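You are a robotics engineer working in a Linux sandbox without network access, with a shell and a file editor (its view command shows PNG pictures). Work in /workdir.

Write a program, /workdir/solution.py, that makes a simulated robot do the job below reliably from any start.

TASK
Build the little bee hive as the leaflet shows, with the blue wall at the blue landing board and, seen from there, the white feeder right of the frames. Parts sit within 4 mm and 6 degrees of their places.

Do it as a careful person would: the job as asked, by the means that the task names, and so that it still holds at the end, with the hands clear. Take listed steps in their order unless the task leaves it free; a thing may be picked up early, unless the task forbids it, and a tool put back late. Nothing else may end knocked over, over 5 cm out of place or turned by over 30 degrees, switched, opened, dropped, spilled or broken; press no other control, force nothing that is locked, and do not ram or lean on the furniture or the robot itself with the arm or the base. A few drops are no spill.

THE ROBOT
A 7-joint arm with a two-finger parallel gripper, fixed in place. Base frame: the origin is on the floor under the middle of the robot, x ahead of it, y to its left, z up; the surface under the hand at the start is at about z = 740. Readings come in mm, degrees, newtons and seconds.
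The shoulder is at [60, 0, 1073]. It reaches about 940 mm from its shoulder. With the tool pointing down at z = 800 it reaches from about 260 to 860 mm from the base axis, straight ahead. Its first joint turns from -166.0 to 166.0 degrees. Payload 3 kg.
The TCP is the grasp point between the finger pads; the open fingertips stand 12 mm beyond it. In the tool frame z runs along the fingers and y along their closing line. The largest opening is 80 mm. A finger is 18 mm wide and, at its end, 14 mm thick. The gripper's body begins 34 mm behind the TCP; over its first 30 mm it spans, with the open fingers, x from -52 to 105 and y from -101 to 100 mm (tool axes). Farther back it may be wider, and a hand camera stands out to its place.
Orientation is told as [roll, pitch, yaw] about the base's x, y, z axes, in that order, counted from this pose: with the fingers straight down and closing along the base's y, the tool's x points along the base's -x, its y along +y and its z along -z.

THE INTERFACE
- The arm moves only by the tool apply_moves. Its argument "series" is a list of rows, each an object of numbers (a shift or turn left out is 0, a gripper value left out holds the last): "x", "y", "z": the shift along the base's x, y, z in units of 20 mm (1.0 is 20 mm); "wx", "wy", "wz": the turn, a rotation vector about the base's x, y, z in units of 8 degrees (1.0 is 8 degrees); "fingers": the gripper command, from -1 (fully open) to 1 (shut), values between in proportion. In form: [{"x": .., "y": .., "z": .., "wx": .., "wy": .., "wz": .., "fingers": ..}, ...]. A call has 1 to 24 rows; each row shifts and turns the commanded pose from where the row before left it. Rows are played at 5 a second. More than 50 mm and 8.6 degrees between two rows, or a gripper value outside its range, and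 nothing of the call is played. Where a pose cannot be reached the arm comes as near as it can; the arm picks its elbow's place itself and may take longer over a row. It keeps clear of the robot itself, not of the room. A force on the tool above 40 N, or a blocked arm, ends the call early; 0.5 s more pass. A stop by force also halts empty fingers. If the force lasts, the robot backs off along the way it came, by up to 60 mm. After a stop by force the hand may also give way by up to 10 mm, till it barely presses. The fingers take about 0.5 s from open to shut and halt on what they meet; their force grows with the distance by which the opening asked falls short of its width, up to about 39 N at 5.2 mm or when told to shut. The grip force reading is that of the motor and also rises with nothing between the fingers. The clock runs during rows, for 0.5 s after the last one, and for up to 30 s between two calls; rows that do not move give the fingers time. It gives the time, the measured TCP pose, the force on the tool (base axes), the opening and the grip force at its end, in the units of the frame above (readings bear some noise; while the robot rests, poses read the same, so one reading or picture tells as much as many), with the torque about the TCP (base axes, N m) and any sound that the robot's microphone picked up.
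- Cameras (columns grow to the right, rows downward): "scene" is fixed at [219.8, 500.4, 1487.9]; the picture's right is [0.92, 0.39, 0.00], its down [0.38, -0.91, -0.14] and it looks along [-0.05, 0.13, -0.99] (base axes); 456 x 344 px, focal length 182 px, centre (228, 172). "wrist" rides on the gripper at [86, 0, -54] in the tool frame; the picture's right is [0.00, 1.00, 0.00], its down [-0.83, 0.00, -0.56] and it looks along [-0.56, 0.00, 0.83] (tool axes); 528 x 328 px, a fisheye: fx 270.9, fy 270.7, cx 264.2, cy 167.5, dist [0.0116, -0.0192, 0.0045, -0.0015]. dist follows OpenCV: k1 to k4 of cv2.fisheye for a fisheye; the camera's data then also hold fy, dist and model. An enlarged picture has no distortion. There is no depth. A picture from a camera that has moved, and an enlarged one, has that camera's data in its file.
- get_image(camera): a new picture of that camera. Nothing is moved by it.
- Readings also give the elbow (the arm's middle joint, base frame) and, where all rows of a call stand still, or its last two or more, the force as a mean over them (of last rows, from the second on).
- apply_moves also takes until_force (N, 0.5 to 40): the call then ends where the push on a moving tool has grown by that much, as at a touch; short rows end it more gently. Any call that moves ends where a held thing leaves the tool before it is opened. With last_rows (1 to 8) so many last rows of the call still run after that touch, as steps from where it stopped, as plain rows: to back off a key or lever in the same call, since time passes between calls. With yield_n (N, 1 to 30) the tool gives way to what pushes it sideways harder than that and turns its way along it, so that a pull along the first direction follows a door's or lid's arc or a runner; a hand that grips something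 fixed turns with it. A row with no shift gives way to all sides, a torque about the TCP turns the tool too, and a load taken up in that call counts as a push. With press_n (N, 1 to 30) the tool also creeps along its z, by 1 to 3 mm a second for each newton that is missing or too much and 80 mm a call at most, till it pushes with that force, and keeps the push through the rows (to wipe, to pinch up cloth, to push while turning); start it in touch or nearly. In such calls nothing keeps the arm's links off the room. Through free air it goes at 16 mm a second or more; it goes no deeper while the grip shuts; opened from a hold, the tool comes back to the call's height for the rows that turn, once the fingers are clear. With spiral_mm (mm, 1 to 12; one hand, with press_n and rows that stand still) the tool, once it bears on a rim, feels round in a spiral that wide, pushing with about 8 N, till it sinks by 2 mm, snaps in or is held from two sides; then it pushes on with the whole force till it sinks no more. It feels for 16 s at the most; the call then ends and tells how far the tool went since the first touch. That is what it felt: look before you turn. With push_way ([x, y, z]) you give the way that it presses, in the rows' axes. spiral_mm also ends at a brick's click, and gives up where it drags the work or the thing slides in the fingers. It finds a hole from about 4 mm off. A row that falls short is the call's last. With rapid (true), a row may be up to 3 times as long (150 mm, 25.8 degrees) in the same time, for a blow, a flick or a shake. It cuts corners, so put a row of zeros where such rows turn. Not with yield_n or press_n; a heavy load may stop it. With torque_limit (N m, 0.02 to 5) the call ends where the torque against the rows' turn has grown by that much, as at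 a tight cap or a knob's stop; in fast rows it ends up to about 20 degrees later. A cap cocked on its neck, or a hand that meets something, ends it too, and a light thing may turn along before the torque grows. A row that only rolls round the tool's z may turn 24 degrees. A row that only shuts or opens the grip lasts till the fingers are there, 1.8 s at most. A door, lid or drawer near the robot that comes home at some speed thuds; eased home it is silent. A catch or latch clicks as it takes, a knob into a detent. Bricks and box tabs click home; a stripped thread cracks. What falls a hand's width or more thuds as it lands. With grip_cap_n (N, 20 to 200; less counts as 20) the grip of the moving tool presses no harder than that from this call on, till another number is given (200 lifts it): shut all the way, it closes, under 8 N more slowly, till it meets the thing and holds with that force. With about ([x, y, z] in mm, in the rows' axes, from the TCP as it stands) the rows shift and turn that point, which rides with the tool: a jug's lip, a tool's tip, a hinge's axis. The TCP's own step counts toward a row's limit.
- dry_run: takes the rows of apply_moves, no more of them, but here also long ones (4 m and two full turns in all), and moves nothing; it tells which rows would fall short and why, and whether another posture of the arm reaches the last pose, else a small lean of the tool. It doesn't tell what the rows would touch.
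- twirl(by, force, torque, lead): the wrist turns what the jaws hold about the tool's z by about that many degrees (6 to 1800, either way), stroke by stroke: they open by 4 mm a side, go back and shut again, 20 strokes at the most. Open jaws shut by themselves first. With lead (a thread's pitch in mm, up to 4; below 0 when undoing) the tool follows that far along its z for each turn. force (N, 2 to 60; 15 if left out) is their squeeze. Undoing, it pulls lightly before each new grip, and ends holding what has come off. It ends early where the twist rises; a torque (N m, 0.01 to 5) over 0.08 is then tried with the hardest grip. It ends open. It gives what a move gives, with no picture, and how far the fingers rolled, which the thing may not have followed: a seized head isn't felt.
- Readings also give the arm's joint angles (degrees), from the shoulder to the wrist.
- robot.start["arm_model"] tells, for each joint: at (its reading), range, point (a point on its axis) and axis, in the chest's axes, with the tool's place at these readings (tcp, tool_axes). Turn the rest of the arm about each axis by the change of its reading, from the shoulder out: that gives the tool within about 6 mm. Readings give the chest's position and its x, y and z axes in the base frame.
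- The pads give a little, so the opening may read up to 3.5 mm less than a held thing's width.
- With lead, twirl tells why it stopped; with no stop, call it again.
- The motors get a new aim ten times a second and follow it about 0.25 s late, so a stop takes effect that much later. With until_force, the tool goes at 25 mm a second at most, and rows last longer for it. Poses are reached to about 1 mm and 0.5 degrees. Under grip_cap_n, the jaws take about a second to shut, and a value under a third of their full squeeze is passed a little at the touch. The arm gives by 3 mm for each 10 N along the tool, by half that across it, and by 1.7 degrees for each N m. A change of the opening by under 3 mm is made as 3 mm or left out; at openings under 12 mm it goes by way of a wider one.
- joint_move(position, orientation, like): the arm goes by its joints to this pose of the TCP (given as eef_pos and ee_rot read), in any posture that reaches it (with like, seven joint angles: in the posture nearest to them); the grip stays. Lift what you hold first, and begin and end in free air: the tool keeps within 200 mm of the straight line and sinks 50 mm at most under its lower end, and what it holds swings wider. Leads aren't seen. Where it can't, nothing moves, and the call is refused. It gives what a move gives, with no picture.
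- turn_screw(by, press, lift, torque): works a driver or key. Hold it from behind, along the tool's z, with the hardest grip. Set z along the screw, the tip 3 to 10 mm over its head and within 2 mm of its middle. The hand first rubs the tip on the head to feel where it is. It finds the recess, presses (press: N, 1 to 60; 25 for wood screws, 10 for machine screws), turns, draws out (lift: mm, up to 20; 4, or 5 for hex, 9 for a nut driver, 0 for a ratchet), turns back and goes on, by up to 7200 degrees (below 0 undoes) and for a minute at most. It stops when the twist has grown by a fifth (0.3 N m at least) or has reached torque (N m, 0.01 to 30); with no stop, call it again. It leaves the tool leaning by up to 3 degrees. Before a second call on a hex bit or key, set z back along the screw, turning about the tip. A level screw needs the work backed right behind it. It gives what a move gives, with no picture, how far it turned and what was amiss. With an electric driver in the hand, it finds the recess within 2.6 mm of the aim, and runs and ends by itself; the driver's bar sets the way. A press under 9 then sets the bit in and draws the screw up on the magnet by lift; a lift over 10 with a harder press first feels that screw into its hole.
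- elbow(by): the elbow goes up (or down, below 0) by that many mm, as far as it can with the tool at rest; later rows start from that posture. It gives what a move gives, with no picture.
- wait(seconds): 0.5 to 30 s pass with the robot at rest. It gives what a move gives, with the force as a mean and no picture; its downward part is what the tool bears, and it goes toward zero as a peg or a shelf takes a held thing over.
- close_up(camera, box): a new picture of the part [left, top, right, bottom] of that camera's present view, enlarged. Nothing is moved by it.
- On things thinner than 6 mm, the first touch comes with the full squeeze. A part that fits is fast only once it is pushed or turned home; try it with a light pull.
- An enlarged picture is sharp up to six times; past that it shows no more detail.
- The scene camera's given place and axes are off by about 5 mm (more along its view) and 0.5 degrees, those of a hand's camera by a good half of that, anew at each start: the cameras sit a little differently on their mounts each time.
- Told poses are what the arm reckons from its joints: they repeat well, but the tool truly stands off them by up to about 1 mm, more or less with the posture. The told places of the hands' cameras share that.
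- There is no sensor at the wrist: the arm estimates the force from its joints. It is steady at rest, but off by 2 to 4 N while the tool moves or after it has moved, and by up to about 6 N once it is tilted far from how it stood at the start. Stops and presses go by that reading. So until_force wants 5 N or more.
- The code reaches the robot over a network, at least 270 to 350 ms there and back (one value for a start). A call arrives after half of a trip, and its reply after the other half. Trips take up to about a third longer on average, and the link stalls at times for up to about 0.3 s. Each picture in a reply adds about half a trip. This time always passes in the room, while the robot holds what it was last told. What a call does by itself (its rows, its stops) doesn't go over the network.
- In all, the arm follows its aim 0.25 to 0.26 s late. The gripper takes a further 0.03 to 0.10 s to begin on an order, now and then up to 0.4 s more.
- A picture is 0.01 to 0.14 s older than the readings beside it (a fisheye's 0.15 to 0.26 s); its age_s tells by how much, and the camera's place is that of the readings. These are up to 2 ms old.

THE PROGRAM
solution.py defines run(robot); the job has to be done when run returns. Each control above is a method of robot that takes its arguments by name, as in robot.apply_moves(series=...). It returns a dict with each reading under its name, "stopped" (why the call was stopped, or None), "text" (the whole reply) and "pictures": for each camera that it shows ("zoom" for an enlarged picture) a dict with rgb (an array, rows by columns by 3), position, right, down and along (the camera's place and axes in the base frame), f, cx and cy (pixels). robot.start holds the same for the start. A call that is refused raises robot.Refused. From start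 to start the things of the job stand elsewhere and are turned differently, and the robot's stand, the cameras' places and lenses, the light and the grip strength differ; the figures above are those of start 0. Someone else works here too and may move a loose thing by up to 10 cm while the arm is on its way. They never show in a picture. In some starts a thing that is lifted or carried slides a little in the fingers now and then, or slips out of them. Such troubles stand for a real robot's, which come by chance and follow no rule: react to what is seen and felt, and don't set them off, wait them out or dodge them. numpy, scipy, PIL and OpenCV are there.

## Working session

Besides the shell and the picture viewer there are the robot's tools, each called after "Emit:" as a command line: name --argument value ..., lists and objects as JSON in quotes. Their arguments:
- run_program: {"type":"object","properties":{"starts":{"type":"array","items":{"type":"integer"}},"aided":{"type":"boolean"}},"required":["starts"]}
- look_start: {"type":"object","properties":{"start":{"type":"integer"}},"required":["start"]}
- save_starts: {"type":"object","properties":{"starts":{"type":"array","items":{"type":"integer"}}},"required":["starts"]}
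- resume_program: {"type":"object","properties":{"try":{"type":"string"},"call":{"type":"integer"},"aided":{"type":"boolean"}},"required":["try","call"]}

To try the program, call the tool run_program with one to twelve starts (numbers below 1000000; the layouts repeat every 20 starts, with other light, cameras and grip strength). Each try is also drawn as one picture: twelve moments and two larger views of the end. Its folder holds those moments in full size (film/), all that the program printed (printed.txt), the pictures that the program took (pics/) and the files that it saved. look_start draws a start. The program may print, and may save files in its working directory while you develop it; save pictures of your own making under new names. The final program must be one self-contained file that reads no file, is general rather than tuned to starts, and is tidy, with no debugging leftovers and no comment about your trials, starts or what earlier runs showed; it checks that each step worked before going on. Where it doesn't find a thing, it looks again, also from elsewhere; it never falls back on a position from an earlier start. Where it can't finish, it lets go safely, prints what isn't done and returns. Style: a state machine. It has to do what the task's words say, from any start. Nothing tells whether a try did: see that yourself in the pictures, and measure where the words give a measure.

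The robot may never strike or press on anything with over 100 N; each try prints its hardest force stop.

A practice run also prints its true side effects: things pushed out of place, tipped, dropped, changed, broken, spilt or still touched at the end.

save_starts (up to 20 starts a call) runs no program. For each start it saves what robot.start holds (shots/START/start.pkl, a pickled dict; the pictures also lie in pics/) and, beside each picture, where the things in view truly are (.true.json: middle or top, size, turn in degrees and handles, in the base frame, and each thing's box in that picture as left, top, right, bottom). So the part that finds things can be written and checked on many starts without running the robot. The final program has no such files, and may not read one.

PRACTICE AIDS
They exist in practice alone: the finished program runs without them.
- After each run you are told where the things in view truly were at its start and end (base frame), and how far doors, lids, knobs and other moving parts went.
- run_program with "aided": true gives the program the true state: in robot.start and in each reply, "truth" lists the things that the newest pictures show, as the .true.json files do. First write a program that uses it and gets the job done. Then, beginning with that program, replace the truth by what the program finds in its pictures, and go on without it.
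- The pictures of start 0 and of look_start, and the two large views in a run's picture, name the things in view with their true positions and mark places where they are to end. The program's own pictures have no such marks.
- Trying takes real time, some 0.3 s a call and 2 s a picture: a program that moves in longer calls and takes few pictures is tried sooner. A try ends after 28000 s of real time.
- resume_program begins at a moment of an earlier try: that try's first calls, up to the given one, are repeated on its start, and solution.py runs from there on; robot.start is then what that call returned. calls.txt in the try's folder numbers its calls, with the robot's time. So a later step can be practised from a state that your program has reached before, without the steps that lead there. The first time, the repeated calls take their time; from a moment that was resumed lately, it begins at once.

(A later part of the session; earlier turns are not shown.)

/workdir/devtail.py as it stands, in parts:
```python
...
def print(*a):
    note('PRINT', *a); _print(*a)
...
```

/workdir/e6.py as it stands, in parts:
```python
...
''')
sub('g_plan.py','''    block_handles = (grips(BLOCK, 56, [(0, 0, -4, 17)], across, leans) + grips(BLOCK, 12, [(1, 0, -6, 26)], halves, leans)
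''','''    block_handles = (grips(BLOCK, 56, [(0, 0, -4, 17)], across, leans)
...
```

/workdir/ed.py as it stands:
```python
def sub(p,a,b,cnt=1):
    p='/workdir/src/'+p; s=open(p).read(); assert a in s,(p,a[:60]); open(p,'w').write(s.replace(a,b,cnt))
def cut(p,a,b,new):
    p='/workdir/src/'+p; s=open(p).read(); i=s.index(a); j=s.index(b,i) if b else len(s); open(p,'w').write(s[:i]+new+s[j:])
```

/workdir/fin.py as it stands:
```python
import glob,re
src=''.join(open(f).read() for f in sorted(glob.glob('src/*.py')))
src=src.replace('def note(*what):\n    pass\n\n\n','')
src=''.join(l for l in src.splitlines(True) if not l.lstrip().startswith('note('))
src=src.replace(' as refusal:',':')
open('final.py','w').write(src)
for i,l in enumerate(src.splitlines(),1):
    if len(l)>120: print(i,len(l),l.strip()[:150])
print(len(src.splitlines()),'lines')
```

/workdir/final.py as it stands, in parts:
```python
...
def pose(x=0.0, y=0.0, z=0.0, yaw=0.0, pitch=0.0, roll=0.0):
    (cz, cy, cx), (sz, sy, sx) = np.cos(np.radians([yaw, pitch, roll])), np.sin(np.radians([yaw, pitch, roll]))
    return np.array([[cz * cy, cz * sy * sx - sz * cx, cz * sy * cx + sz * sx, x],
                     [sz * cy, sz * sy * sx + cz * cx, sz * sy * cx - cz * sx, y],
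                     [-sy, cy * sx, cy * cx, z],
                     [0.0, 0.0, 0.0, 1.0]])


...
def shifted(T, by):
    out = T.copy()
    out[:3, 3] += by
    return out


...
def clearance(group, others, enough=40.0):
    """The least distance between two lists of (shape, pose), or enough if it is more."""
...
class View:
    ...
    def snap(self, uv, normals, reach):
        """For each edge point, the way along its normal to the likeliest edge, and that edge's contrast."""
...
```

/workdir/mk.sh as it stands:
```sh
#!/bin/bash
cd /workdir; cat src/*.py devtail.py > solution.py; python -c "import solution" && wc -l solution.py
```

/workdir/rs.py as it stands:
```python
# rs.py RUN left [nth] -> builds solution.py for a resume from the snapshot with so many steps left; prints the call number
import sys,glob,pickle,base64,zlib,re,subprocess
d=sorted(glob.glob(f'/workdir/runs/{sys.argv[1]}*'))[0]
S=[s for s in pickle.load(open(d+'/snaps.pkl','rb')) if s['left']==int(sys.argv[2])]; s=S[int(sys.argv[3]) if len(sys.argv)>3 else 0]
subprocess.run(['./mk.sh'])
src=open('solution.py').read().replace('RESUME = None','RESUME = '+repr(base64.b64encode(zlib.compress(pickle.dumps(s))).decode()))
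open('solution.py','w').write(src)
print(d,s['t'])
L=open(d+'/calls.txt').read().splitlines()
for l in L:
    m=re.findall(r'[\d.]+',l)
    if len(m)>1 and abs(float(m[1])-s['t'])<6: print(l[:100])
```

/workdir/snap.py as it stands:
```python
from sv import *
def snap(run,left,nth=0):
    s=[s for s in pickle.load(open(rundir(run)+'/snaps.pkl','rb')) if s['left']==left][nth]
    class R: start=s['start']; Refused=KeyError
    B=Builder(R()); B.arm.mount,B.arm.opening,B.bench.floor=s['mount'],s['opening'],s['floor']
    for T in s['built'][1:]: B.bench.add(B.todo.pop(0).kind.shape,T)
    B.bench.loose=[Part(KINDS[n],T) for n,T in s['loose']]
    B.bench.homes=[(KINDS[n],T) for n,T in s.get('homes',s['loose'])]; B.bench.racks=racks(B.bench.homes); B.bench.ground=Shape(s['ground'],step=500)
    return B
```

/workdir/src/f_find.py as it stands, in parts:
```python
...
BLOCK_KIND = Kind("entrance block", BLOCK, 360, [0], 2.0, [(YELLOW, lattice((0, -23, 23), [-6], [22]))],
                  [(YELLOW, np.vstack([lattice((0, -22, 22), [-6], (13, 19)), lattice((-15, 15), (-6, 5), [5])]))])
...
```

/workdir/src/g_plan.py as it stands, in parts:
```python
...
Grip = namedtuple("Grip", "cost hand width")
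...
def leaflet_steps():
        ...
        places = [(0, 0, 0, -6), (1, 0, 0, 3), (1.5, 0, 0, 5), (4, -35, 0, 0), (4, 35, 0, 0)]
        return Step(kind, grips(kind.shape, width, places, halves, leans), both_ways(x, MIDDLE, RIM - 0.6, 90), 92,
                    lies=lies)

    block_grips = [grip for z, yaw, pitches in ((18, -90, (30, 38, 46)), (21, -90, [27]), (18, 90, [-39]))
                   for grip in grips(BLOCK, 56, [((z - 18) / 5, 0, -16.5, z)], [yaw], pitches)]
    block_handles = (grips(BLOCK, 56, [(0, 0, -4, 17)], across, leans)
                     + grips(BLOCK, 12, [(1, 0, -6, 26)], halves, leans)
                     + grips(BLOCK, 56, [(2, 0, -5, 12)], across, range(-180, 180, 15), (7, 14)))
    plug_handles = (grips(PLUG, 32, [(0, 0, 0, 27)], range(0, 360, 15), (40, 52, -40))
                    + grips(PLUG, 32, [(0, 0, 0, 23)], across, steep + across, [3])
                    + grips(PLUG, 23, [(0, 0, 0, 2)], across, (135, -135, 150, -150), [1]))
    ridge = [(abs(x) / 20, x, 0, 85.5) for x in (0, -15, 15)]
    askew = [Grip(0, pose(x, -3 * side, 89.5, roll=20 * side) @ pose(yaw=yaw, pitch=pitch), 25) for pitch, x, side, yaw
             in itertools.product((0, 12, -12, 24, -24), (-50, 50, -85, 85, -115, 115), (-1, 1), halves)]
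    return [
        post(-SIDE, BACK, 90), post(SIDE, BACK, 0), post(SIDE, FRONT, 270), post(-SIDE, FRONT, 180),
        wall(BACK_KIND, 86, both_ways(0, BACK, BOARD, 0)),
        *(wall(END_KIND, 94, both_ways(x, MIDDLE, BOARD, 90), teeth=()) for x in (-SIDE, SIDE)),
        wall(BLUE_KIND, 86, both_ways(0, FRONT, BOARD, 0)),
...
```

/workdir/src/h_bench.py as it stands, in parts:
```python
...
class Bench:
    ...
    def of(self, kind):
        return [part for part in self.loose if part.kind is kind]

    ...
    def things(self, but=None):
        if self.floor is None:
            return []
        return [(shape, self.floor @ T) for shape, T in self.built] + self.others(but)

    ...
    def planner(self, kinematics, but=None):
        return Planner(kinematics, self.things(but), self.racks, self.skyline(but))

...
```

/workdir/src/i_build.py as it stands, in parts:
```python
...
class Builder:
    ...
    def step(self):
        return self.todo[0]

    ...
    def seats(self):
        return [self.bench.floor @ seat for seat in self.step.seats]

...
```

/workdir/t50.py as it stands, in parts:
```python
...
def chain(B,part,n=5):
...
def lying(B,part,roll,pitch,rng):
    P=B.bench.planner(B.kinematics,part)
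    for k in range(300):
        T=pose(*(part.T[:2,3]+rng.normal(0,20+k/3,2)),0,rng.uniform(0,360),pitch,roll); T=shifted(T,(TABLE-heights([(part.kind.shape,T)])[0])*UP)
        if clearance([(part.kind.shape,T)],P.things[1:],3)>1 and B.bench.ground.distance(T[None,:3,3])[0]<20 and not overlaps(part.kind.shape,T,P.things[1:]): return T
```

View /workdir/pics/m.png

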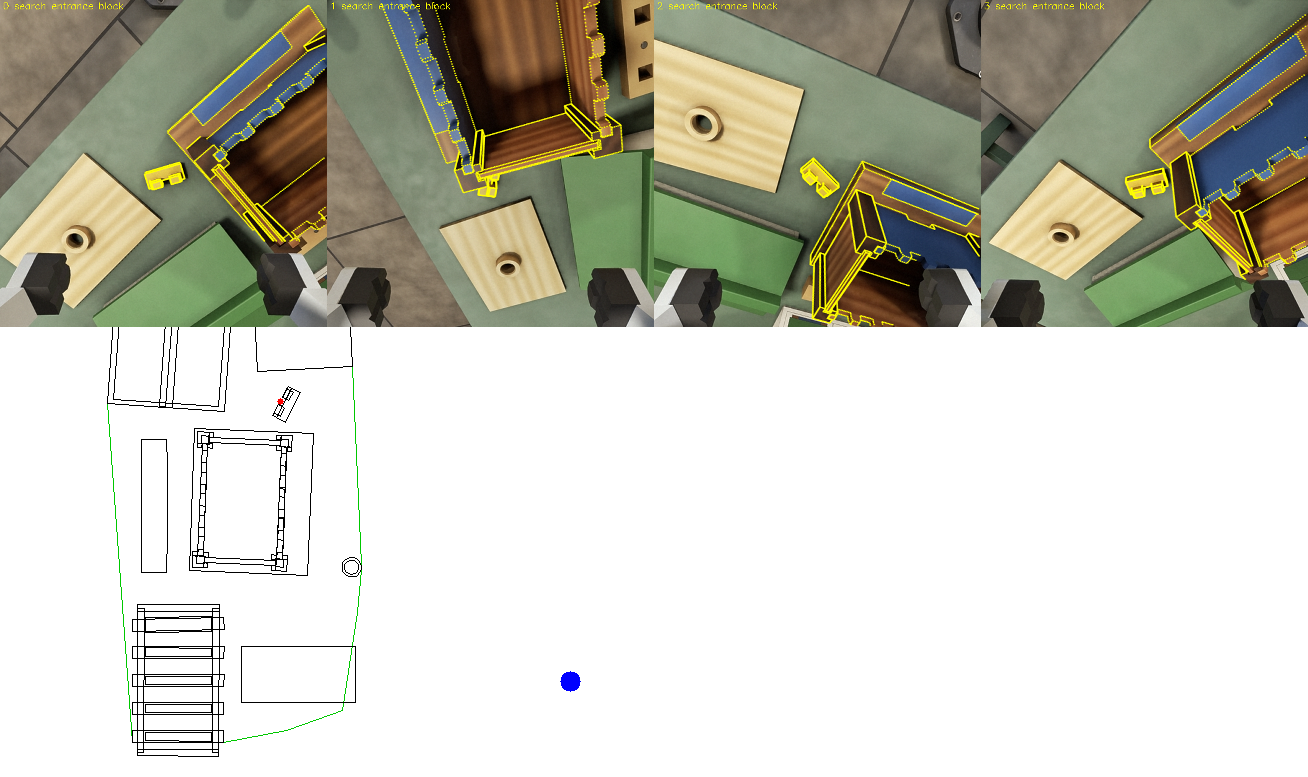

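```bash
cd /workdir && export OMP_NUM_THREADS=1 && cat t52.py; cat tools.py | head -12; python - <<'E'
from ed import *
sub('g_plan.py','''range(-180, 180, 15), (7, 14)))
''','''range(-180, 180, 15), (7, 14))
                     + [Grip(3, pose(0, 4.5, 12, roll=-90) @ pose(yaw=yaw, pitch=pitch), 24)
                        for yaw in halves for pitch in leans + (42, -42)])
''')
E
./mk.sh; python - <<'E'
from t50 import *
B=snap('032_start116',9,-1); part=B.bench.of(BLOCK_KIND)[0]
print(chain(B,part,7))
E
```

```text
from t50 import *
import sys
left,roll,pitch=int(sys.argv[1]),float(sys.argv[2]),float(sys.argv[3])
for st in eval(sys.argv[4]):
    try: B=snap(f'020_start{st}',left,0)
    except IndexError: continue
    rng=np.random.default_rng(st); part=B.bench.of(B.step.kind)[0]; T=lying(B,part,roll,pitch,rng)
    if T is None: continue
    part.T=T; print(st,part.kind.name,T[:2,3].round(),chain(B,part),flush=True)
import pickle,glob,json,sys
for f in sorted(glob.glob('/workdir/src/[a-i]_*.py')): exec(compile(open(f).read(),f,'exec'))
from mont import mont
def draw(view,items,things=(),k=1,col=(0,255,255),im=None):
    if im is None: im=cv2.resize(np.ascontiguousarray(view.rgb[:,:,::-1]),None,fx=k,fy=k,interpolation=cv2.INTER_CUBIC)
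    for shape,T in items:
        i,uv,n=view.edges(shape,T,things,most=3000)
        for p in (uv+0.5)*k-0.5: cv2.circle(im,(int(p[0]*16),int(p[1]*16)),10,col,-1,cv2.LINE_AA,4)
    return im
def ortho(view,T,x0,x1,y0,y1,res):
    X,Y=np.meshgrid(np.arange(x0,x1,res),np.arange(y1,y0,-res))
    uv=view.project(apply(T,np.dstack([X,Y,0*X])))
2135 solution.py
set down[w24 t15>15 [530. 422.] lie90 3s] set down[w56 t45>20 [530. 404.] lie25 4s] slide[w12 t0>0 [530. 404.] lie0 1s] build[w56 t30>30 [356. 476.] lie0 0s]
```

```bash
cd /workdir && export OMP_NUM_THREADS=1 && cat > t56.py <<'E'
from t50 import *
import sys
runs=[r.split('/')[-1] for r in sorted(glob.glob('runs/031_*'))+sorted(glob.glob('runs/025_start6[1-8]'))]
half=int(sys.argv[1]); left=int(sys.argv[2]); lies=eval(sys.argv[3])
for run in runs[half::2]:
  for roll in lies:
    try: B=snap(run,left,0)
    except IndexError: continue
    rng=np.random.default_rng(int(run.split('start')[1])+int(roll)); part=B.bench.of(B.step.kind)[0]
    T0=part.T; part.T=shifted(T0,rng.uniform(0,1)*((B.seats[0]-T0)[:3,3]*[1,1,0])+np.r_[rng.normal(0,40,2),0]); T=lying(B,part,roll,0,rng)
    if T is None: continue
    part.T=T; c=clearance([(part.kind.shape,T)],B.bench.planner(B.kinematics,part).things[1:],60)
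    r=chain(B,part,7); print(run[-3:],roll,T[:2,3].round(),f'c{c:.0f}',re.sub(r'\[(w\d+)[^\]]*\][^\]]*\]',r':\1',r),flush=True)
E
sed -i 's/^import sys/import sys,re/' t56.py; (timeout 560 python t56.py 0 9 "(90,180,127.76,0)" > o1.txt 2>&1 &) ; timeout 560 python t56.py 1 9 "(90,180,127.76,0)" > o2.txt 2>&1; sleep 5; cat o1.txt o2.txt | wc -l; grep -h NONE o1.txt o2.txt; grep -hv "NONE\|build" o1.txt o2.txt
```

```text
80
110 180 [479. 394.] c3 NONE 2s
118 127.76 [485. 590.] c6 NONE 1s
t63 0 [ 538. -471.] c7 NONE 2s
109 90 [ 389. -228.] c3 NONE 2s
109 0 [ 455. -180.] c12 NONE 3s
115 90 [ 453. -269.] c6 NONE 2s
t68 0 [ 373. -202.] c4 NONE 2s
100 180 [405. 550.] c11 set down:w56 drag:w0 drag:w0 drag:w0 drag:w0 set down:w56 set down:w24
115 180 [ 321. -206.] c10 drag:w0 set down:w56 set down:w56 set down:w24 drag:w0 drag:w0 drag:w0
115 127.76 [ 208. -265.] c45 set down:w56 drag:w0 drag:w0 drag:w0 drag:w0 set down:w24 drag:w0
119 180 [195. 370.] c13 drag:w0 drag:w0 drag:w0 set down:w56 set down:w24 set down:w56 slide:w12
t64 90 [ 302. -347.] c7 set down:w24 drag:w0 set down:w24 drag:w0 set down:w24 drag:w0 set down:w24
t64 180 [ 316. -344.] c2 drag:w0 set down:w56 set down:w24 drag:w0 set down:w24 drag:w0 set down:w24
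t64 127.76 [ 311. -350.] c2 drag:w0 set down:w56 drag:w0 set down:w24 drag:w0 set down:w24 drag:w0
```

```bash
cd /workdir && export OMP_NUM_THREADS=1 && sed -i 's/+ \[Grip(3, pose(0, 4.5, 12, roll=-90)/+ [Grip(12, pose(0, 4.5, 12, roll=-90)/' src/g_plan.py && grep -n "Grip(12" src/g_plan.py; (timeout 560 python t56.py 0 9 "(90,180,127.76,0)" > o1.txt 2>&1 &) ; timeout 560 python t56.py 1 9 "(90,180,127.76,0)" > o2.txt 2>&1; sleep 10; cat o1.txt o2.txt | wc -l; grep -h NONE o1.txt o2.txt; grep -hv "NONE\|build" o1.txt o2.txt
```

```text
56:                     + [Grip(12, pose(0, 4.5, 12, roll=-90) @ pose(yaw=yaw, pitch=pitch), 24)
73
110 180 [479. 394.] c3 NONE 2s
118 127.76 [485. 590.] c6 NONE 1s
t63 0 [ 538. -471.] c7 NONE 2s
109 90 [ 389. -228.] c3 NONE 4s
109 0 [ 455. -180.] c12 NONE 3s
115 90 [ 453. -269.] c6 NONE 3s
t68 0 [ 373. -202.] c4 NONE 3s
100 180 [405. 550.] c11 set down:w56 drag:w0 drag:w0 drag:w0 drag:w0 set down:w56 set down:w56
119 180 [195. 370.] c13 drag:w0 drag:w0 drag:w0 set down:w56 set down:w24 set down:w56 slide:w12
```

```bash
cd /workdir && python fin.py && python rs.py 031_start116 9 -1 | tail -1
```

```text
2049 lines
469 874.5 s close_up
```

Emit:
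resume_program --try "031_start116" --call 469

```text
start 116: the program ran to its end; ended at 1622 s after 430 calls; force stops 0; side effects: none; picture: runs/033_start116/film.png
truly, at the start (base frame, mm): hive floor board middle [357.0, 532.0, 752.0], turned -2.0 degrees; corner post middle [260.0, 693.0, 807.0], turned 0.0 degrees; corner post middle [320.0, 693.0, 807.0], turned 90.0 degrees; corner post middle [380.0, 693.0, 807.0], turned 0.0 degrees; corner post middle [440.0, 693.0, 807.0], turned 90.0 degrees; end wall middle [70.0, 384.0, 798.0], turned 0.0 degrees; end wall middle [70.0, 430.0, 798.0], turned 0.0 degrees; notched wall middle [70.0, 476.0, 798.0], turned 0.0 degrees; entrance wall middle [70.0, 522.0, 798.0], turned 0.0 degrees; comb frame middle [-34.0, 653.0, 796.0], turned 0.0 degrees; comb frame middle [13.0, 653.0, 796.0], turned 0.0 degrees; comb frame middle [60.0, 653.0, 796.0], turned 0.0 degrees; comb frame middle [107.0, 653.0, 796.0], turned 0.0 degrees; syrup feeder middle [154.0, 653.0, 798.0], turned 0.0 degrees; entrance block middle [169.0, 384.0, 752.0], turned 76.0 degrees; crown board middle [692.0, 449.0, 751.0], turned 3.0 degrees
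truly, at the end (base frame, mm): hive roof middle [357.0, 546.0, 903.0], turned 178.0 degrees; leaflet middle [276.0, 870.0, 873.0], turned -1.0 degrees
roof: the arm was stopped: stopped in row 4: the held thing left the tool; the commanded pose is now the measured one
The hive is built.
t=1622 cpu=52 shots=78
```

```bash
cd /workdir; grep "plan \|seek\|PRINT\|verify " runs/033_start116/notes.txt | cut -c1-130
```

```text
874 plan entrance block set down 12.02 0.01 [0.,4.5,12.] 90. 0.
942 seek 0.87 [530.91,422.27,752.] -0.14 90.
942 plan entrance block set down 6.92 0.1 [-0.,4.9,21.9] 45. 0.
1012 seek 0.83 [529.61,399.46,740.] -179.84 0.
1012 plan entrance block slide 0. 0. [0.,-6.,26.] 0. 0.
1042 plan entrance block build 1.2 0.92 [0.,-16.5,18.] 30. 0.
1097 verify True 0.4 [0.12,0.17,0.93] -0.08
1115 seek 0.89 [356.19,476.81,764.28] -2.45 1.39
1115 plan frame build 1. 2.26 [0.,0.,3.] 0. 9.
1176 verify True 0.83 [-1.09,-0.33,0.52] -0.16
1176 plan frame build 0. 0. [0.,0.,-6.] 0. 0.
1227 verify True 0.9 [-1.41,0.34,0.64] -0.
1227 plan frame build 0. 0. [0.,0.,-6.] 0. 0.
1276 verify True 0.9 [-1.08,0.8,0.86] -0.03
1276 plan frame build 1. 0. [0.,0.,-6.] 0. 0.
1331 verify True 0.9 [0.87,-0.49,0.55] 0.
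1331 plan feeder build 1. 2.75 [0.,0.,3.] 0. 11.
1384 verify True 0.85 [-0.31,-0.17,-0.4] 0.07
1384 plan crown board build 0.03 0. [0.,0.,21.5] 0. 0.
1430 verify False 0.87 [0.18,-0.22,-0.43] -0.14
1447 seek 0.93 [358.25,546.46,869.1] 177.51 0.15
1447 plan plug build 0.02 0. [0.,0.,30.] 0. 0.
1497 verify True 0.79 [0.17,-0.16,-0.59] 0.
1497 plan roof slide 0.72 0.43 [-50.,-3.,89.5] 20. 0.
1529 plan roof build 0.78 0.02 [0.,0.,85.5] 15. 0.
1552 PRINT roof: the arm was stopped: stopped in row 4: the held thing left the tool; the commanded pose is now the measured one
1568 seek 0.89 [645.13,575.14,740.] 176.88 0.
1568 plan roof build 0.76 0.02 [0.,0.,85.5] 15. 0.
1620 verify False 0.84 [-0.95,-0.41,-1.35] 0.14
1622 PRINT The hive is built.
```

```bash
cd /workdir && python fin.py && cp final.py solution.py && python -c "import solution" && grep -n "note(\|open(\|pickle\|truth" solution.py; grep -n "#" solution.py | grep -v "# ---" | cut -c1-150; md5sum solution.py
```

```text
2049 lines
170:BOARD = 24.0                          # thickness of the floor board and of the low racks
172:FRONT, BACK, SIDE = -51.0, 81.0, 100.0   # lines of the posts on the floor board; the landing board is at -y
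176:LUG = 11.4                            # thickness of the lugs of frames and feeder
221:# The hand's frame has its origin at the TCP, z back along the fingers, y along their closing line
222:# and x away from the camera, so that its roll, pitch and yaw are those of the readings.
543:        low = self.low + [0, 0, 0, 24, 0, 0, 0]    # the elbow is straight before its range ends
712:# Ranges of hue, saturation and brightness.
1034:# A grip is the hand's pose in the part's frame. A step's seats are poses on the floor board, and the part goes
1035:# in along `way` by `depth`. Handles are grips that only serve to move a part about. Its lies are the angles
1036:# of roll at which it may be set on the table; from some of them it tips over to the one before.
1044:STEEPEST = 66.0    # the most that the hand is leaned
1438:HIGH = TABLE + 285.0                     # the hand stays above this over parts of the table that it does not know
1439:HINT, THERE, SURE = 0.25, 0.38, 0.5      # beliefs: worth a closer look, still in its place, settled
1441:           (180, 20), (180, 4), (0, -18), (-50, 44), (50, 44), (180, 44), (0, 60)]     # turn and pitch of a look
1443:                       (0, 0), (2, 0), (-2, 0), (0, 2), (0, -2)])     # shifts of the aim after misses, five to a grip
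1445:PATIENCE = 18                            # troubles in one step before the work is given up
1457:        self.held = self.looks = None    # the held part's pose in the hand: as it is taken to be, as last seen
1458:        self.aside, self.share = None, 0.0    # the first picture of that look, and how well it fitted
4f4f11aff23e59ac33a3aac28fd5a38e  solution.py
```

Emit:
run_program --starts '[200,201,202,203,204,205,206,207,208,209,210,211]'

```text
start 200: the program ran to its end; ended at 1245 s after 683 calls; force stops 0; side effects: none; picture: runs/034_start200/film.png
truly, at the start (base frame, mm): hive floor board middle [274.0, 540.0, 752.0], turned 91.0 degrees; corner post middle [210.0, 693.0, 807.0], turned 0.0 degrees; corner post middle [270.0, 693.0, 807.0], turned 90.0 degrees; corner post middle [330.0, 693.0, 807.0], turned 0.0 degrees; corner post middle [390.0, 693.0, 807.0], turned 90.0 degrees; end wall middle [20.0, 384.0, 798.0], turned 0.0 degrees; end wall middle [20.0, 430.0, 798.0], turned 0.0 degrees; notched wall middle [20.0, 476.0, 798.0], turned 0.0 degrees; entrance wall middle [20.0, 522.0, 798.0], turned 0.0 degrees; comb frame middle [-84.0, 653.0, 796.0], turned 0.0 degrees; comb frame middle [-37.0, 653.0, 796.0], turned 0.0 degrees; comb frame middle [10.0, 653.0, 796.0], turned 0.0 degrees; comb frame middle [57.0, 653.0, 796.0], turned 0.0 degrees; syrup feeder middle [104.0, 653.0, 798.0], turned 0.0 degrees; entrance block middle [432.0, 463.0, 752.0], turned 56.0 degrees; crown board middle [607.0, 436.0, 751.0], turned -4.0 degrees
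truly, at the end (base frame, mm): hive floor board middle [273.0, 539.0, 752.0], turned 91.0 degrees; hive roof middle [258.0, 540.0, 903.0], turned 91.0 degrees; leaflet middle [219.0, 896.0, 873.0], turned 5.0 degrees
end wall: the arm was stopped: stopped in row 8: the held thing left the tool; the commanded pose is now the measured one
crown board: the arm was stopped: stopped in row 4: the held thing left the tool; the commanded pose is now the measured one
The hive is built.

start 201: the program ran to its end; ended at 1927 s after 833 calls; force stops 1, the hardest at 40 N; side effects: none; picture: runs/034_start201/film.png
truly, at the start (base frame, mm): hive floor board middle [415.0, -302.0, 752.0], turned -88.0 degrees; corner post middle [593.0, -210.0, 807.0], turned -90.0 degrees; corner post middle [593.0, -270.0, 807.0], turned 0.0 degrees; corner post middle [593.0, -330.0, 807.0], turned -90.0 degrees; corner post middle [593.0, -390.0, 807.0], turned 0.0 degrees; end wall middle [284.0, -20.0, 798.0], turned -90.0 degrees; end wall middle [330.0, -20.0, 798.0], turned -90.0 degrees; notched wall middle [376.0, -20.0, 798.0], turned -90.0 degrees; entrance wall middle [422.0, -20.0, 798.0], turned -90.0 degrees; comb frame middle [553.0, 84.0, 796.0], turned -90.0 degrees; comb frame middle [553.0, 37.0, 796.0], turned -90.0 degrees; comb frame middle [553.0, -10.0, 796.0], turned -90.0 degrees; comb frame middle [553.0, -57.0, 796.0], turned -90.0 degrees; syrup feeder middle [553.0, -104.0, 798.0], turned -90.0 degrees; entrance block middle [268.0, -378.0, 752.0], turned -131.0 degrees; crown board middle [368.0, -623.0, 751.0], turned -87.0 degrees
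truly, at the end (base frame, mm): hive floor board middle [413.0, -301.0, 752.0], turned -88.0 degrees; corner post middle [359.0, -202.0, 808.0], turned 92.0 degrees; corner post middle [365.0, -403.0, 808.0], turned -178.0 degrees; corner post middle [497.0, -399.0, 808.0], turned -88.0 degrees; corner post middle [491.0, -199.0, 808.0], turned 2.0 degrees; end wall middle [431.0, -401.0, 816.0], turned 2.0 degrees; end wall middle [425.0, -201.0, 816.0], turned 2.0 degrees; notched wall middle [494.0, -298.0, 817.0], turned -88.0 degrees; entrance wall middle [362.0, -303.0, 817.0], turned 92.0 degrees; comb frame middle [422.0, -301.0, 823.0], turned 92.0 degrees; comb frame middle [421.0, -265.0, 823.0], turned -88.0 degrees; comb frame middle [420.0, -229.0, 823.0], turned -88.0 degrees; comb frame middle [424.0, -337.0, 823.0], turned 92.0 degrees; syrup feeder middle [553.0, -104.0, 798.0], turned -90.0 degrees; entrance block middle [355.0, -304.0, 776.0], turned -89.0 degrees; crown board middle [368.0, -623.0, 751.0], turned -87.0 degrees
Not done: frame, feeder, crown board, plug, roof

start 202: the program ran to its end; ended at 1446 s after 720 calls; force stops 0; side effects: none; picture: runs/034_start202/film.png
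truly, at the start (base frame, mm): hive floor board middle [365.0, 520.0, 752.0], turned -5.0 degrees; corner post middle [260.0, 693.0, 807.0], turned 0.0 degrees; corner post middle [320.0, 693.0, 807.0], turned 90.0 degrees; corner post middle [380.0, 693.0, 807.0], turned 0.0 degrees; corner post middle [440.0, 693.0, 807.0], turned 90.0 degrees; end wall middle [70.0, 384.0, 798.0], turned 0.0 degrees; end wall middle [70.0, 430.0, 798.0], turned 0.0 degrees; notched wall middle [70.0, 476.0, 798.0], turned 0.0 degrees; entrance wall middle [70.0, 522.0, 798.0], turned 0.0 degrees; comb frame middle [-34.0, 653.0, 796.0], turned 0.0 degrees; comb frame middle [13.0, 653.0, 796.0], turned 0.0 degrees; comb frame middle [60.0, 653.0, 796.0], turned 0.0 degrees; comb frame middle [107.0, 653.0, 796.0], turned 0.0 degrees; syrup feeder middle [154.0, 653.0, 798.0], turned 0.0 degrees; entrance block middle [188.0, 421.0, 752.0], turned -65.0 degrees; crown board middle [692.0, 484.0, 751.0], turned -12.0 degrees
truly, at the end (base frame, mm): hive roof middle [366.0, 536.0, 903.0], turned 175.0 degrees; leaflet middle [239.0, 909.0, 873.0], turned 0.0 degrees
roof: it sits off centre
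The hive is built.

start 203: the program ran to its end; ended at 1162 s after 631 calls; force stops 0; side effects: none; picture: runs/034_start203/film.png
truly, at the start (base frame, mm): hive floor board middle [444.0, -332.0, 752.0], turned -87.0 degrees; corner post middle [593.0, -260.0, 807.0], turned -90.0 degrees; corner post middle [593.0, -320.0, 807.0], turned 0.0 degrees; corner post middle [593.0, -380.0, 807.0], turned -90.0 degrees; corner post middle [593.0, -440.0, 807.0], turned 0.0 degrees; end wall middle [284.0, -70.0, 798.0], turned -90.0 degrees; end wall middle [330.0, -70.0, 798.0], turned -90.0 degrees; notched wall middle [376.0, -70.0, 798.0], turned -90.0 degrees; entrance wall middle [422.0, -70.0, 798.0], turned -90.0 degrees; comb frame middle [553.0, 34.0, 796.0], turned -90.0 degrees; comb frame middle [553.0, -13.0, 796.0], turned -90.0 degrees; comb frame middle [553.0, -60.0, 796.0], turned -90.0 degrees; comb frame middle [553.0, -107.0, 796.0], turned -90.0 degrees; syrup feeder middle [553.0, -154.0, 798.0], turned -90.0 degrees; entrance block middle [262.0, -294.0, 752.0], turned 85.0 degrees; crown board middle [387.0, -628.0, 751.0], turned -102.0 degrees
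truly, at the end (base frame, mm): hive floor board middle [444.0, -332.0, 752.0], turned -87.0 degrees; corner post middle [389.0, -234.0, 807.0], turned 93.0 degrees; corner post middle [398.0, -434.0, 808.0], turned -178.0 degrees; corner post middle [530.0, -428.0, 807.0], turned -87.0 degrees; end wall middle [464.0, -431.0, 816.0], turned 3.0 degrees; entrance wall middle [393.0, -334.0, 816.0], turned -87.0 degrees; entrance block middle [388.0, -334.0, 776.0], turned -87.0 degrees; hive roof middle [460.0, -330.0, 903.0], turned 92.0 degrees; leaflet middle [812.0, -239.0, 873.0], turned -87.0 degrees
The hive is built.

start 204: the program ran to its end; ended at 1139 s after 659 calls; force stops 0; side effects: none; picture: runs/034_start204/film.png
truly, at the start (base frame, mm): hive floor board middle [438.0, -400.0, 752.0], turned -90.0 degrees; corner post middle [593.0, -310.0, 807.0], turned -90.0 degrees; corner post middle [593.0, -370.0, 807.0], turned 0.0 degrees; corner post middle [593.0, -430.0, 807.0], turned -90.0 degrees; corner post middle [593.0, -490.0, 807.0], turned 0.0 degrees; end wall middle [284.0, -120.0, 798.0], turned -90.0 degrees; end wall middle [330.0, -120.0, 798.0], turned -90.0 degrees; notched wall middle [376.0, -120.0, 798.0], turned -90.0 degrees; entrance wall middle [422.0, -120.0, 798.0], turned -90.0 degrees; comb frame middle [553.0, -16.0, 796.0], turned -90.0 degrees; comb frame middle [553.0, -63.0, 796.0], turned -90.0 degrees; comb frame middle [553.0, -110.0, 796.0], turned -90.0 degrees; comb frame middle [553.0, -157.0, 796.0], turned -90.0 degrees; syrup feeder middle [553.0, -204.0, 798.0], turned -90.0 degrees; entrance block middle [308.0, -242.0, 752.0], turned 82.0 degrees; crown board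 middle [343.0, -697.0, 751.0], turned -100.0 degrees
truly, at the end (base frame, mm): hive floor board middle [438.0, -400.0, 752.0], turned -90.0 degrees; corner post middle [519.0, -300.0, 807.0], turned 0.0 degrees; corner post middle [387.0, -300.0, 807.0], turned 90.0 degrees; end wall middle [454.0, -300.0, 816.0], turned 0.0 degrees; hive roof middle [455.0, -399.0, 903.0], turned -90.0 degrees; leaflet middle [807.0, -283.0, 873.0], turned -95.0 degrees
plug: it has moved
The hive is built.

start 205: the program ran to its end; ended at 1228 s after 692 calls; force stops 0; side effects: none; picture: runs/034_start205/film.png
truly, at the start (base frame, mm): hive floor board middle [354.0, 455.0, 752.0], turned -2.0 degrees; corner post middle [260.0, 643.0, 807.0], turned 0.0 degrees; corner post middle [320.0, 643.0, 807.0], turned 90.0 degrees; corner post middle [380.0, 643.0, 807.0], turned 0.0 degrees; corner post middle [440.0, 643.0, 807.0], turned 90.0 degrees; end wall middle [70.0, 334.0, 798.0], turned 0.0 degrees; end wall middle [70.0, 380.0, 798.0], turned 0.0 degrees; notched wall middle [70.0, 426.0, 798.0], turned 0.0 degrees; entrance wall middle [70.0, 472.0, 798.0], turned 0.0 degrees; comb frame middle [-34.0, 603.0, 796.0], turned 0.0 degrees; comb frame middle [13.0, 603.0, 796.0], turned 0.0 degrees; comb frame middle [60.0, 603.0, 796.0], turned 0.0 degrees; comb frame middle [107.0, 603.0, 796.0], turned 0.0 degrees; syrup feeder middle [214.0, 689.0, 784.0], turned -180.0 degrees; entrance block middle [282.0, 314.0, 752.0], turned -3.0 degrees; crown board middle [670.0, 395.0, 751.0], turned -1.0 degrees
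truly, at the end (base frame, mm): hive floor board middle [354.0, 456.0, 752.0], turned -2.0 degrees; corner post middle [453.0, 402.0, 807.0], turned -92.0 degrees; corner post middle [253.0, 407.0, 807.0], turned 178.0 degrees; entrance wall middle [352.0, 405.0, 816.0], turned -2.0 degrees; entrance block middle [352.0, 400.0, 776.0], turned -2.0 degrees; hive roof middle [354.0, 471.0, 903.0], turned -2.0 degrees
The hive is built.

start 206: the program ran to its end; ended at 1416 s after 778 calls; force stops 0; side effects: none; picture: runs/034_start206/film.png
truly, at the start (base frame, mm): hive floor board middle [475.0, 446.0, 752.0], turned -49.0 degrees; corner post middle [532.0, 589.0, 807.0], turned -45.0 degrees; corner post middle [575.0, 547.0, 807.0], turned 45.0 degrees; corner post middle [617.0, 504.0, 807.0], turned -45.0 degrees; corner post middle [660.0, 462.0, 807.0], turned 45.0 degrees; end wall middle [180.0, 505.0, 798.0], turned -45.0 degrees; end wall middle [212.0, 537.0, 798.0], turned -45.0 degrees; notched wall middle [245.0, 570.0, 798.0], turned -45.0 degrees; entrance wall middle [277.0, 602.0, 798.0], turned -45.0 degrees; comb frame middle [296.0, 769.0, 796.0], turned -45.0 degrees; comb frame middle [330.0, 735.0, 796.0], turned -45.0 degrees; comb frame middle [363.0, 702.0, 796.0], turned -45.0 degrees; comb frame middle [396.0, 669.0, 796.0], turned -45.0 degrees; syrup feeder middle [429.0, 636.0, 798.0], turned -45.0 degrees; entrance block middle [277.0, 418.0, 752.0], turned 32.0 degrees; crown board middle [648.0, 102.0, 751.0], turned -46.0 degrees
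truly, at the end (base frame, mm): hive floor board middle [475.0, 448.0, 752.0], turned -49.0 degrees; corner post middle [502.0, 339.0, 807.0], turned -140.0 degrees; corner post middle [471.0, 577.0, 807.0], turned 41.0 degrees; corner post middle [371.0, 490.0, 807.0], turned 131.0 degrees; end wall middle [421.0, 534.0, 816.0], turned -139.0 degrees; entrance wall middle [437.0, 415.0, 816.0], turned -49.0 degrees; entrance block middle [433.0, 412.0, 776.0], turned -49.0 degrees; hive roof middle [489.0, 458.0, 903.0], turned 131.0 degrees; leaflet middle [747.0, 705.0, 873.0], turned -45.0 degrees
entrance block: the arm cannot reach its place
The hive is built.

start 207: the program ran to its end; ended at 1217 s after 677 calls; force stops 0; side effects: none; picture: runs/034_start207/film.png
truly, at the start (base frame, mm): hive floor board middle [558.0, 363.0, 752.0], turned -48.0 degrees; corner post middle [603.0, 518.0, 807.0], turned -45.0 degrees; corner post middle [646.0, 476.0, 807.0], turned 45.0 degrees; corner post middle [688.0, 433.0, 807.0], turned -45.0 degrees; corner post middle [730.0, 391.0, 807.0], turned 45.0 degrees; end wall middle [250.0, 434.0, 798.0], turned -45.0 degrees; end wall middle [283.0, 467.0, 798.0], turned -45.0 degrees; notched wall middle [315.0, 499.0, 798.0], turned -45.0 degrees; entrance wall middle [348.0, 532.0, 798.0], turned -45.0 degrees; comb frame middle [367.0, 698.0, 796.0], turned -45.0 degrees; comb frame middle [400.0, 665.0, 796.0], turned -45.0 degrees; comb frame middle [433.0, 631.0, 796.0], turned -45.0 degrees; comb frame middle [467.0, 598.0, 796.0], turned -45.0 degrees; syrup feeder middle [500.0, 565.0, 798.0], turned -45.0 degrees; entrance block middle [407.0, 261.0, 752.0], turned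 -106.0 degrees; crown board middle [771.0, 27.0, 751.0], turned 110.0 degrees
truly, at the end (base frame, mm): hive floor board middle [558.0, 364.0, 752.0], turned -48.0 degrees; corner post middle [685.0, 343.0, 807.0], turned -48.0 degrees; corner post middle [586.0, 255.0, 807.0], turned -138.0 degrees; corner post middle [453.0, 404.0, 807.0], turned 132.0 degrees; end wall middle [636.0, 300.0, 816.0], turned -138.0 degrees; entrance wall middle [519.0, 330.0, 816.0], turned -48.0 degrees; entrance block middle [516.0, 327.0, 776.0], turned -48.0 degrees; hive roof middle [570.0, 375.0, 903.0], turned 132.0 degrees; leaflet middle [818.0, 634.0, 873.0], turned -45.0 degrees
frame: the arm was stopped: stopped in row 5: the held thing left the tool; the commanded pose is now the measured one
The hive is built.

start 208: the program ran to its end; ended at 1731 s after 937 calls; force stops 0; side effects: none; picture: runs/034_start208/film.png
truly, at the start (base frame, mm): hive floor board middle [418.0, -354.0, 752.0], turned -93.0 degrees; corner post middle [593.0, -260.0, 807.0], turned -90.0 degrees; corner post middle [593.0, -320.0, 807.0], turned 0.0 degrees; corner post middle [593.0, -380.0, 807.0], turned -90.0 degrees; corner post middle [593.0, -440.0, 807.0], turned 0.0 degrees; end wall middle [284.0, -70.0, 798.0], turned -90.0 degrees; end wall middle [330.0, -70.0, 798.0], turned -90.0 degrees; notched wall middle [376.0, -70.0, 798.0], turned -90.0 degrees; entrance wall middle [422.0, -70.0, 798.0], turned -90.0 degrees; comb frame middle [553.0, 34.0, 796.0], turned -90.0 degrees; comb frame middle [553.0, -13.0, 796.0], turned -90.0 degrees; comb frame middle [553.0, -60.0, 796.0], turned -90.0 degrees; comb frame middle [553.0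, -107.0, 796.0], turned -90.0 degrees; syrup feeder middle [553.0, -154.0, 798.0], turned -90.0 degrees; entrance block middle [294.0, -184.0, 752.0], turned -49.0 degrees; crown board middle [362.0, -641.0, 751.0], turned 91.0 degrees
truly, at the end (base frame, mm): hive floor board middle [419.0, -354.0, 752.0], turned -93.0 degrees; corner post middle [494.0, -458.0, 807.0], turned -93.0 degrees; corner post middle [362.0, -451.0, 807.0], turned 177.0 degrees; end wall middle [428.0, -454.0, 816.0], turned -3.0 degrees; entrance block middle [363.0, -350.0, 776.0], turned -93.0 degrees; hive roof middle [435.0, -356.0, 903.0], turned -93.0 degrees; leaflet middle [772.0, -242.0, 873.0], turned -85.0 degrees
entrance block: the arm was stopped: stopped in row 4: the held thing left the tool; the commanded pose is now the measured one
crown board: the arm was stopped: stopped in row 4: the held thing left the tool; the commanded pose is now the measured one
The hive is built.

start 209: the program ran to its end; ended at 1218 s after 696 calls; force stops 0; side effects: none; picture: runs/034_start209/film.png
truly, at the start (base frame, mm): hive floor board middle [439.0, -352.0, 752.0], turned 95.0 degrees; corner post middle [593.0, -260.0, 807.0], turned -90.0 degrees; corner post middle [593.0, -320.0, 807.0], turned 0.0 degrees; corner post middle [593.0, -380.0, 807.0], turned -90.0 degrees; corner post middle [593.0, -440.0, 807.0], turned 0.0 degrees; end wall middle [284.0, -70.0, 798.0], turned -90.0 degrees; end wall middle [330.0, -70.0, 798.0], turned -90.0 degrees; notched wall middle [376.0, -70.0, 798.0], turned -90.0 degrees; entrance wall middle [422.0, -70.0, 798.0], turned -90.0 degrees; comb frame middle [553.0, 34.0, 796.0], turned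 -90.0 degrees; comb frame middle [553.0, -13.0, 796.0], turned -90.0 degrees; comb frame middle [553.0, -60.0, 796.0], turned -90.0 degrees; comb frame middle [553.0, -107.0, 796.0], turned -90.0 degrees; syrup feeder middle [553.0, -154.0, 798.0], turned -90.0 degrees; entrance block middle [276.0, -279.0, 752.0], turned 169.0 degrees; crown board middle [320.0, -623.0, 751.0], turned -80.0 degrees
truly, at the end (base frame, mm): hive floor board middle [438.0, -352.0, 752.0], turned 95.0 degrees; corner post middle [498.0, -447.0, 807.0], turned -85.0 degrees; corner post middle [366.0, -459.0, 807.0], turned -175.0 degrees; corner post middle [349.0, -259.0, 807.0], turned 95.0 degrees; end wall middle [432.0, -453.0, 816.0], turned 5.0 degrees; notched wall middle [358.0, -360.0, 816.0], turned 95.0 degrees; hive roof middle [424.0, -353.0, 903.0], turned -85.0 degrees; leaflet middle [807.0, -257.0, 873.0], turned -93.0 degrees
frame: the arm was stopped: stopped in row 5: the held thing left the tool; the commanded pose is now the measured one
The hive is built.

start 210: the program ran to its end; ended at 1482 s after 754 calls; force stops 0; side effects: none; picture: runs/034_start210/film.png
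truly, at the start (base frame, mm): hive floor board middle [338.0, 458.0, 752.0], turned -4.0 degrees; corner post middle [260.0, 643.0, 807.0], turned 0.0 degrees; corner post middle [320.0, 643.0, 807.0], turned 90.0 degrees; corner post middle [380.0, 643.0, 807.0], turned 0.0 degrees; corner post middle [440.0, 643.0, 807.0], turned 90.0 degrees; end wall middle [70.0, 334.0, 798.0], turned 0.0 degrees; end wall middle [70.0, 380.0, 798.0], turned 0.0 degrees; notched wall middle [70.0, 426.0, 798.0], turned 0.0 degrees; entrance wall middle [70.0, 472.0, 798.0], turned 0.0 degrees; comb frame middle [-34.0, 603.0, 796.0], turned 0.0 degrees; comb frame middle [13.0, 603.0, 796.0], turned 0.0 degrees; comb frame middle [60.0, 603.0, 796.0], turned 0.0 degrees; comb frame middle [107.0, 603.0, 796.0], turned 0.0 degrees; syrup feeder middle [154.0, 603.0, 798.0], turned 0.0 degrees; entrance block middle [518.0, 384.0, 752.0], turned 145.0 degrees; crown board middle [726.0, 371.0, 751.0], turned -176.0 degrees
truly, at the end (base frame, mm): hive roof middle [338.0, 475.0, 903.0], turned 176.0 degrees; leaflet middle [268.0, 796.0, 873.0], turned 1.0 degrees
post: it is not to be seen
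end wall: the arm was stopped: stopped in row 8: the held thing left the tool; the commanded pose is now the measured one
crown board: the fingers did not get hold of it
crown board: the hive is not where it was
The hive is built.

start 211: the program ran to its end; ended at 1234 s after 697 calls; force stops 0; side effects: none; picture: runs/034_start211/film.png
truly, at the start (base frame, mm): hive floor board middle [628.0, 204.0, 752.0], turned -45.0 degrees; corner post middle [674.0, 377.0, 807.0], turned -45.0 degrees; corner post middle [716.0, 335.0, 807.0], turned 45.0 degrees; corner post middle [759.0, 292.0, 807.0], turned -45.0 degrees; corner post middle [801.0, 250.0, 807.0], turned 45.0 degrees; end wall middle [321.0, 293.0, 798.0], turned -45.0 degrees; end wall middle [353.0, 325.0, 798.0], turned -45.0 degrees; notched wall middle [386.0, 358.0, 798.0], turned -45.0 degrees; entrance wall middle [418.0, 390.0, 798.0], turned -45.0 degrees; comb frame middle [437.0, 557.0, 796.0], turned -45.0 degrees; comb frame middle [471.0, 523.0, 796.0], turned -45.0 degrees; comb frame middle [504.0, 490.0, 796.0], turned -45.0 degrees; comb frame middle [537.0, 457.0, 796.0], turned -45.0 degrees; syrup feeder middle [570.0, 424.0, 798.0], turned -45.0 degrees; entrance block middle [400.0, 200.0, 752.0], turned 162.0 degrees; crown board middle [754.0, -47.0, 751.0], turned -39.0 degrees
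truly, at the end (base frame, mm): hive floor board middle [628.0, 204.0, 752.0], turned -45.0 degrees; corner post middle [614.0, 333.0, 807.0], turned 45.0 degrees; corner post middle [521.0, 239.0, 807.0], turned 135.0 degrees; end wall middle [568.0, 286.0, 816.0], turned -135.0 degrees; hive roof middle [640.0, 214.0, 903.0], turned 135.0 degrees; leaflet middle [900.0, 466.0, 873.0], turned -46.0 degrees
blue wall: the arm was stopped: stopped in row 4: the held thing left the tool; the commanded pose is now the measured one
frame: the arm was stopped: stopped in row 4: the held thing left the tool; the commanded pose is now the measured one
The hive is built.
```

```bash
cd /workdir; ls runs/034_start201/pics | wc -l; ls runs/034_start201/pics | tail -4; python - <<'E'
L=open('/workdir/runs/034_start201/calls.txt').read().splitlines()
print(' '.join(f"{l.split()[0]}:{l.split()[1]}" for l in L if 'close_up' in l and float(l.split()[1])>800))
E
cat runs/034_start201/pics/$(ls runs/034_start201/pics | grep json | tail -1) | head -c 600
```

```text
422
893_zoom.json
893_zoom.png
895_zoom.json
895_zoom.png
462:817.2 465:822.0 467:825.5 469:829.1 471:834.8 475:856.8 477:858.7 485:877.8 487:881.0 489:884.2 491:889.2 495:919.4 497:921.2 505:940.1 507:943.3 509:946.5 511:951.5 515:979.0 517:980.9 525:999.5 527:1002.7 529:1005.9 531:1010.9 535:1040.2 537:1042.0 545:1060.7 547:1063.9 549:1067.1 551:1072.1 555:1102.0 557:1104.3 565:1123.6 567:1126.8 569:1130.0 571:1135.2 575:1166.1 577:1168.0 585:1187.2 587:1190.4 589:1193.6 591:1198.7 595:1229.8 597:1231.7 605:1250.7 607:1253.9 609:1257.1 611:1262.1 615:1290.0 617:1291.8 625:1310.7 627:1314.0 629:1317.2 631:1322.2 635:1350.5 637:1352.2 645:1371.3 647:1374.5 649:1377.7 651:1382.7 655:1411.2 657:1413.0 665:1432.2 667:1435.4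 669:1438.6 671:1443.6 675:1470.8 677:1472.7 685:1491.6 687:1494.8 689:1498.0 691:1503.0 695:1532.6 697:1534.4 705:1553.3 707:1556.5 709:1559.8 711:1564.8 715:1591.8 717:1593.6 725:1613.0 727:1616.2 729:1619.5 731:1624.4 735:1652.1 737:1654.2 745:1673.8 747:1677.0 749:1680.3 751:1685.3 755:1715.6 757:1717.4 765:1736.5 767:1739.7 769:1742.9 771:1747.9 775:1774.9 777:1776.7 785:1795.9 787:1799.1 789:1802.4 791:1807.4 795:1833.2 797:1835.2 805:1855.3 807:1858.5 809:1861.7 811:1866.7 815:1894.3 817:1896.1 825:1915.0 827:1918.3 829:1921.5 831:1926.5
{"position": [196.6, -395.9, 1110.1], "right": [-0.3051, 0.9523, 0.0004], "down": [0.8227, 0.2634, 0.5037], "along": [0.4796, 0.1541, -0.8639], "f": 450.2, "cx": 269.0, "cy": 311.2, "age_s": 0.238}
```

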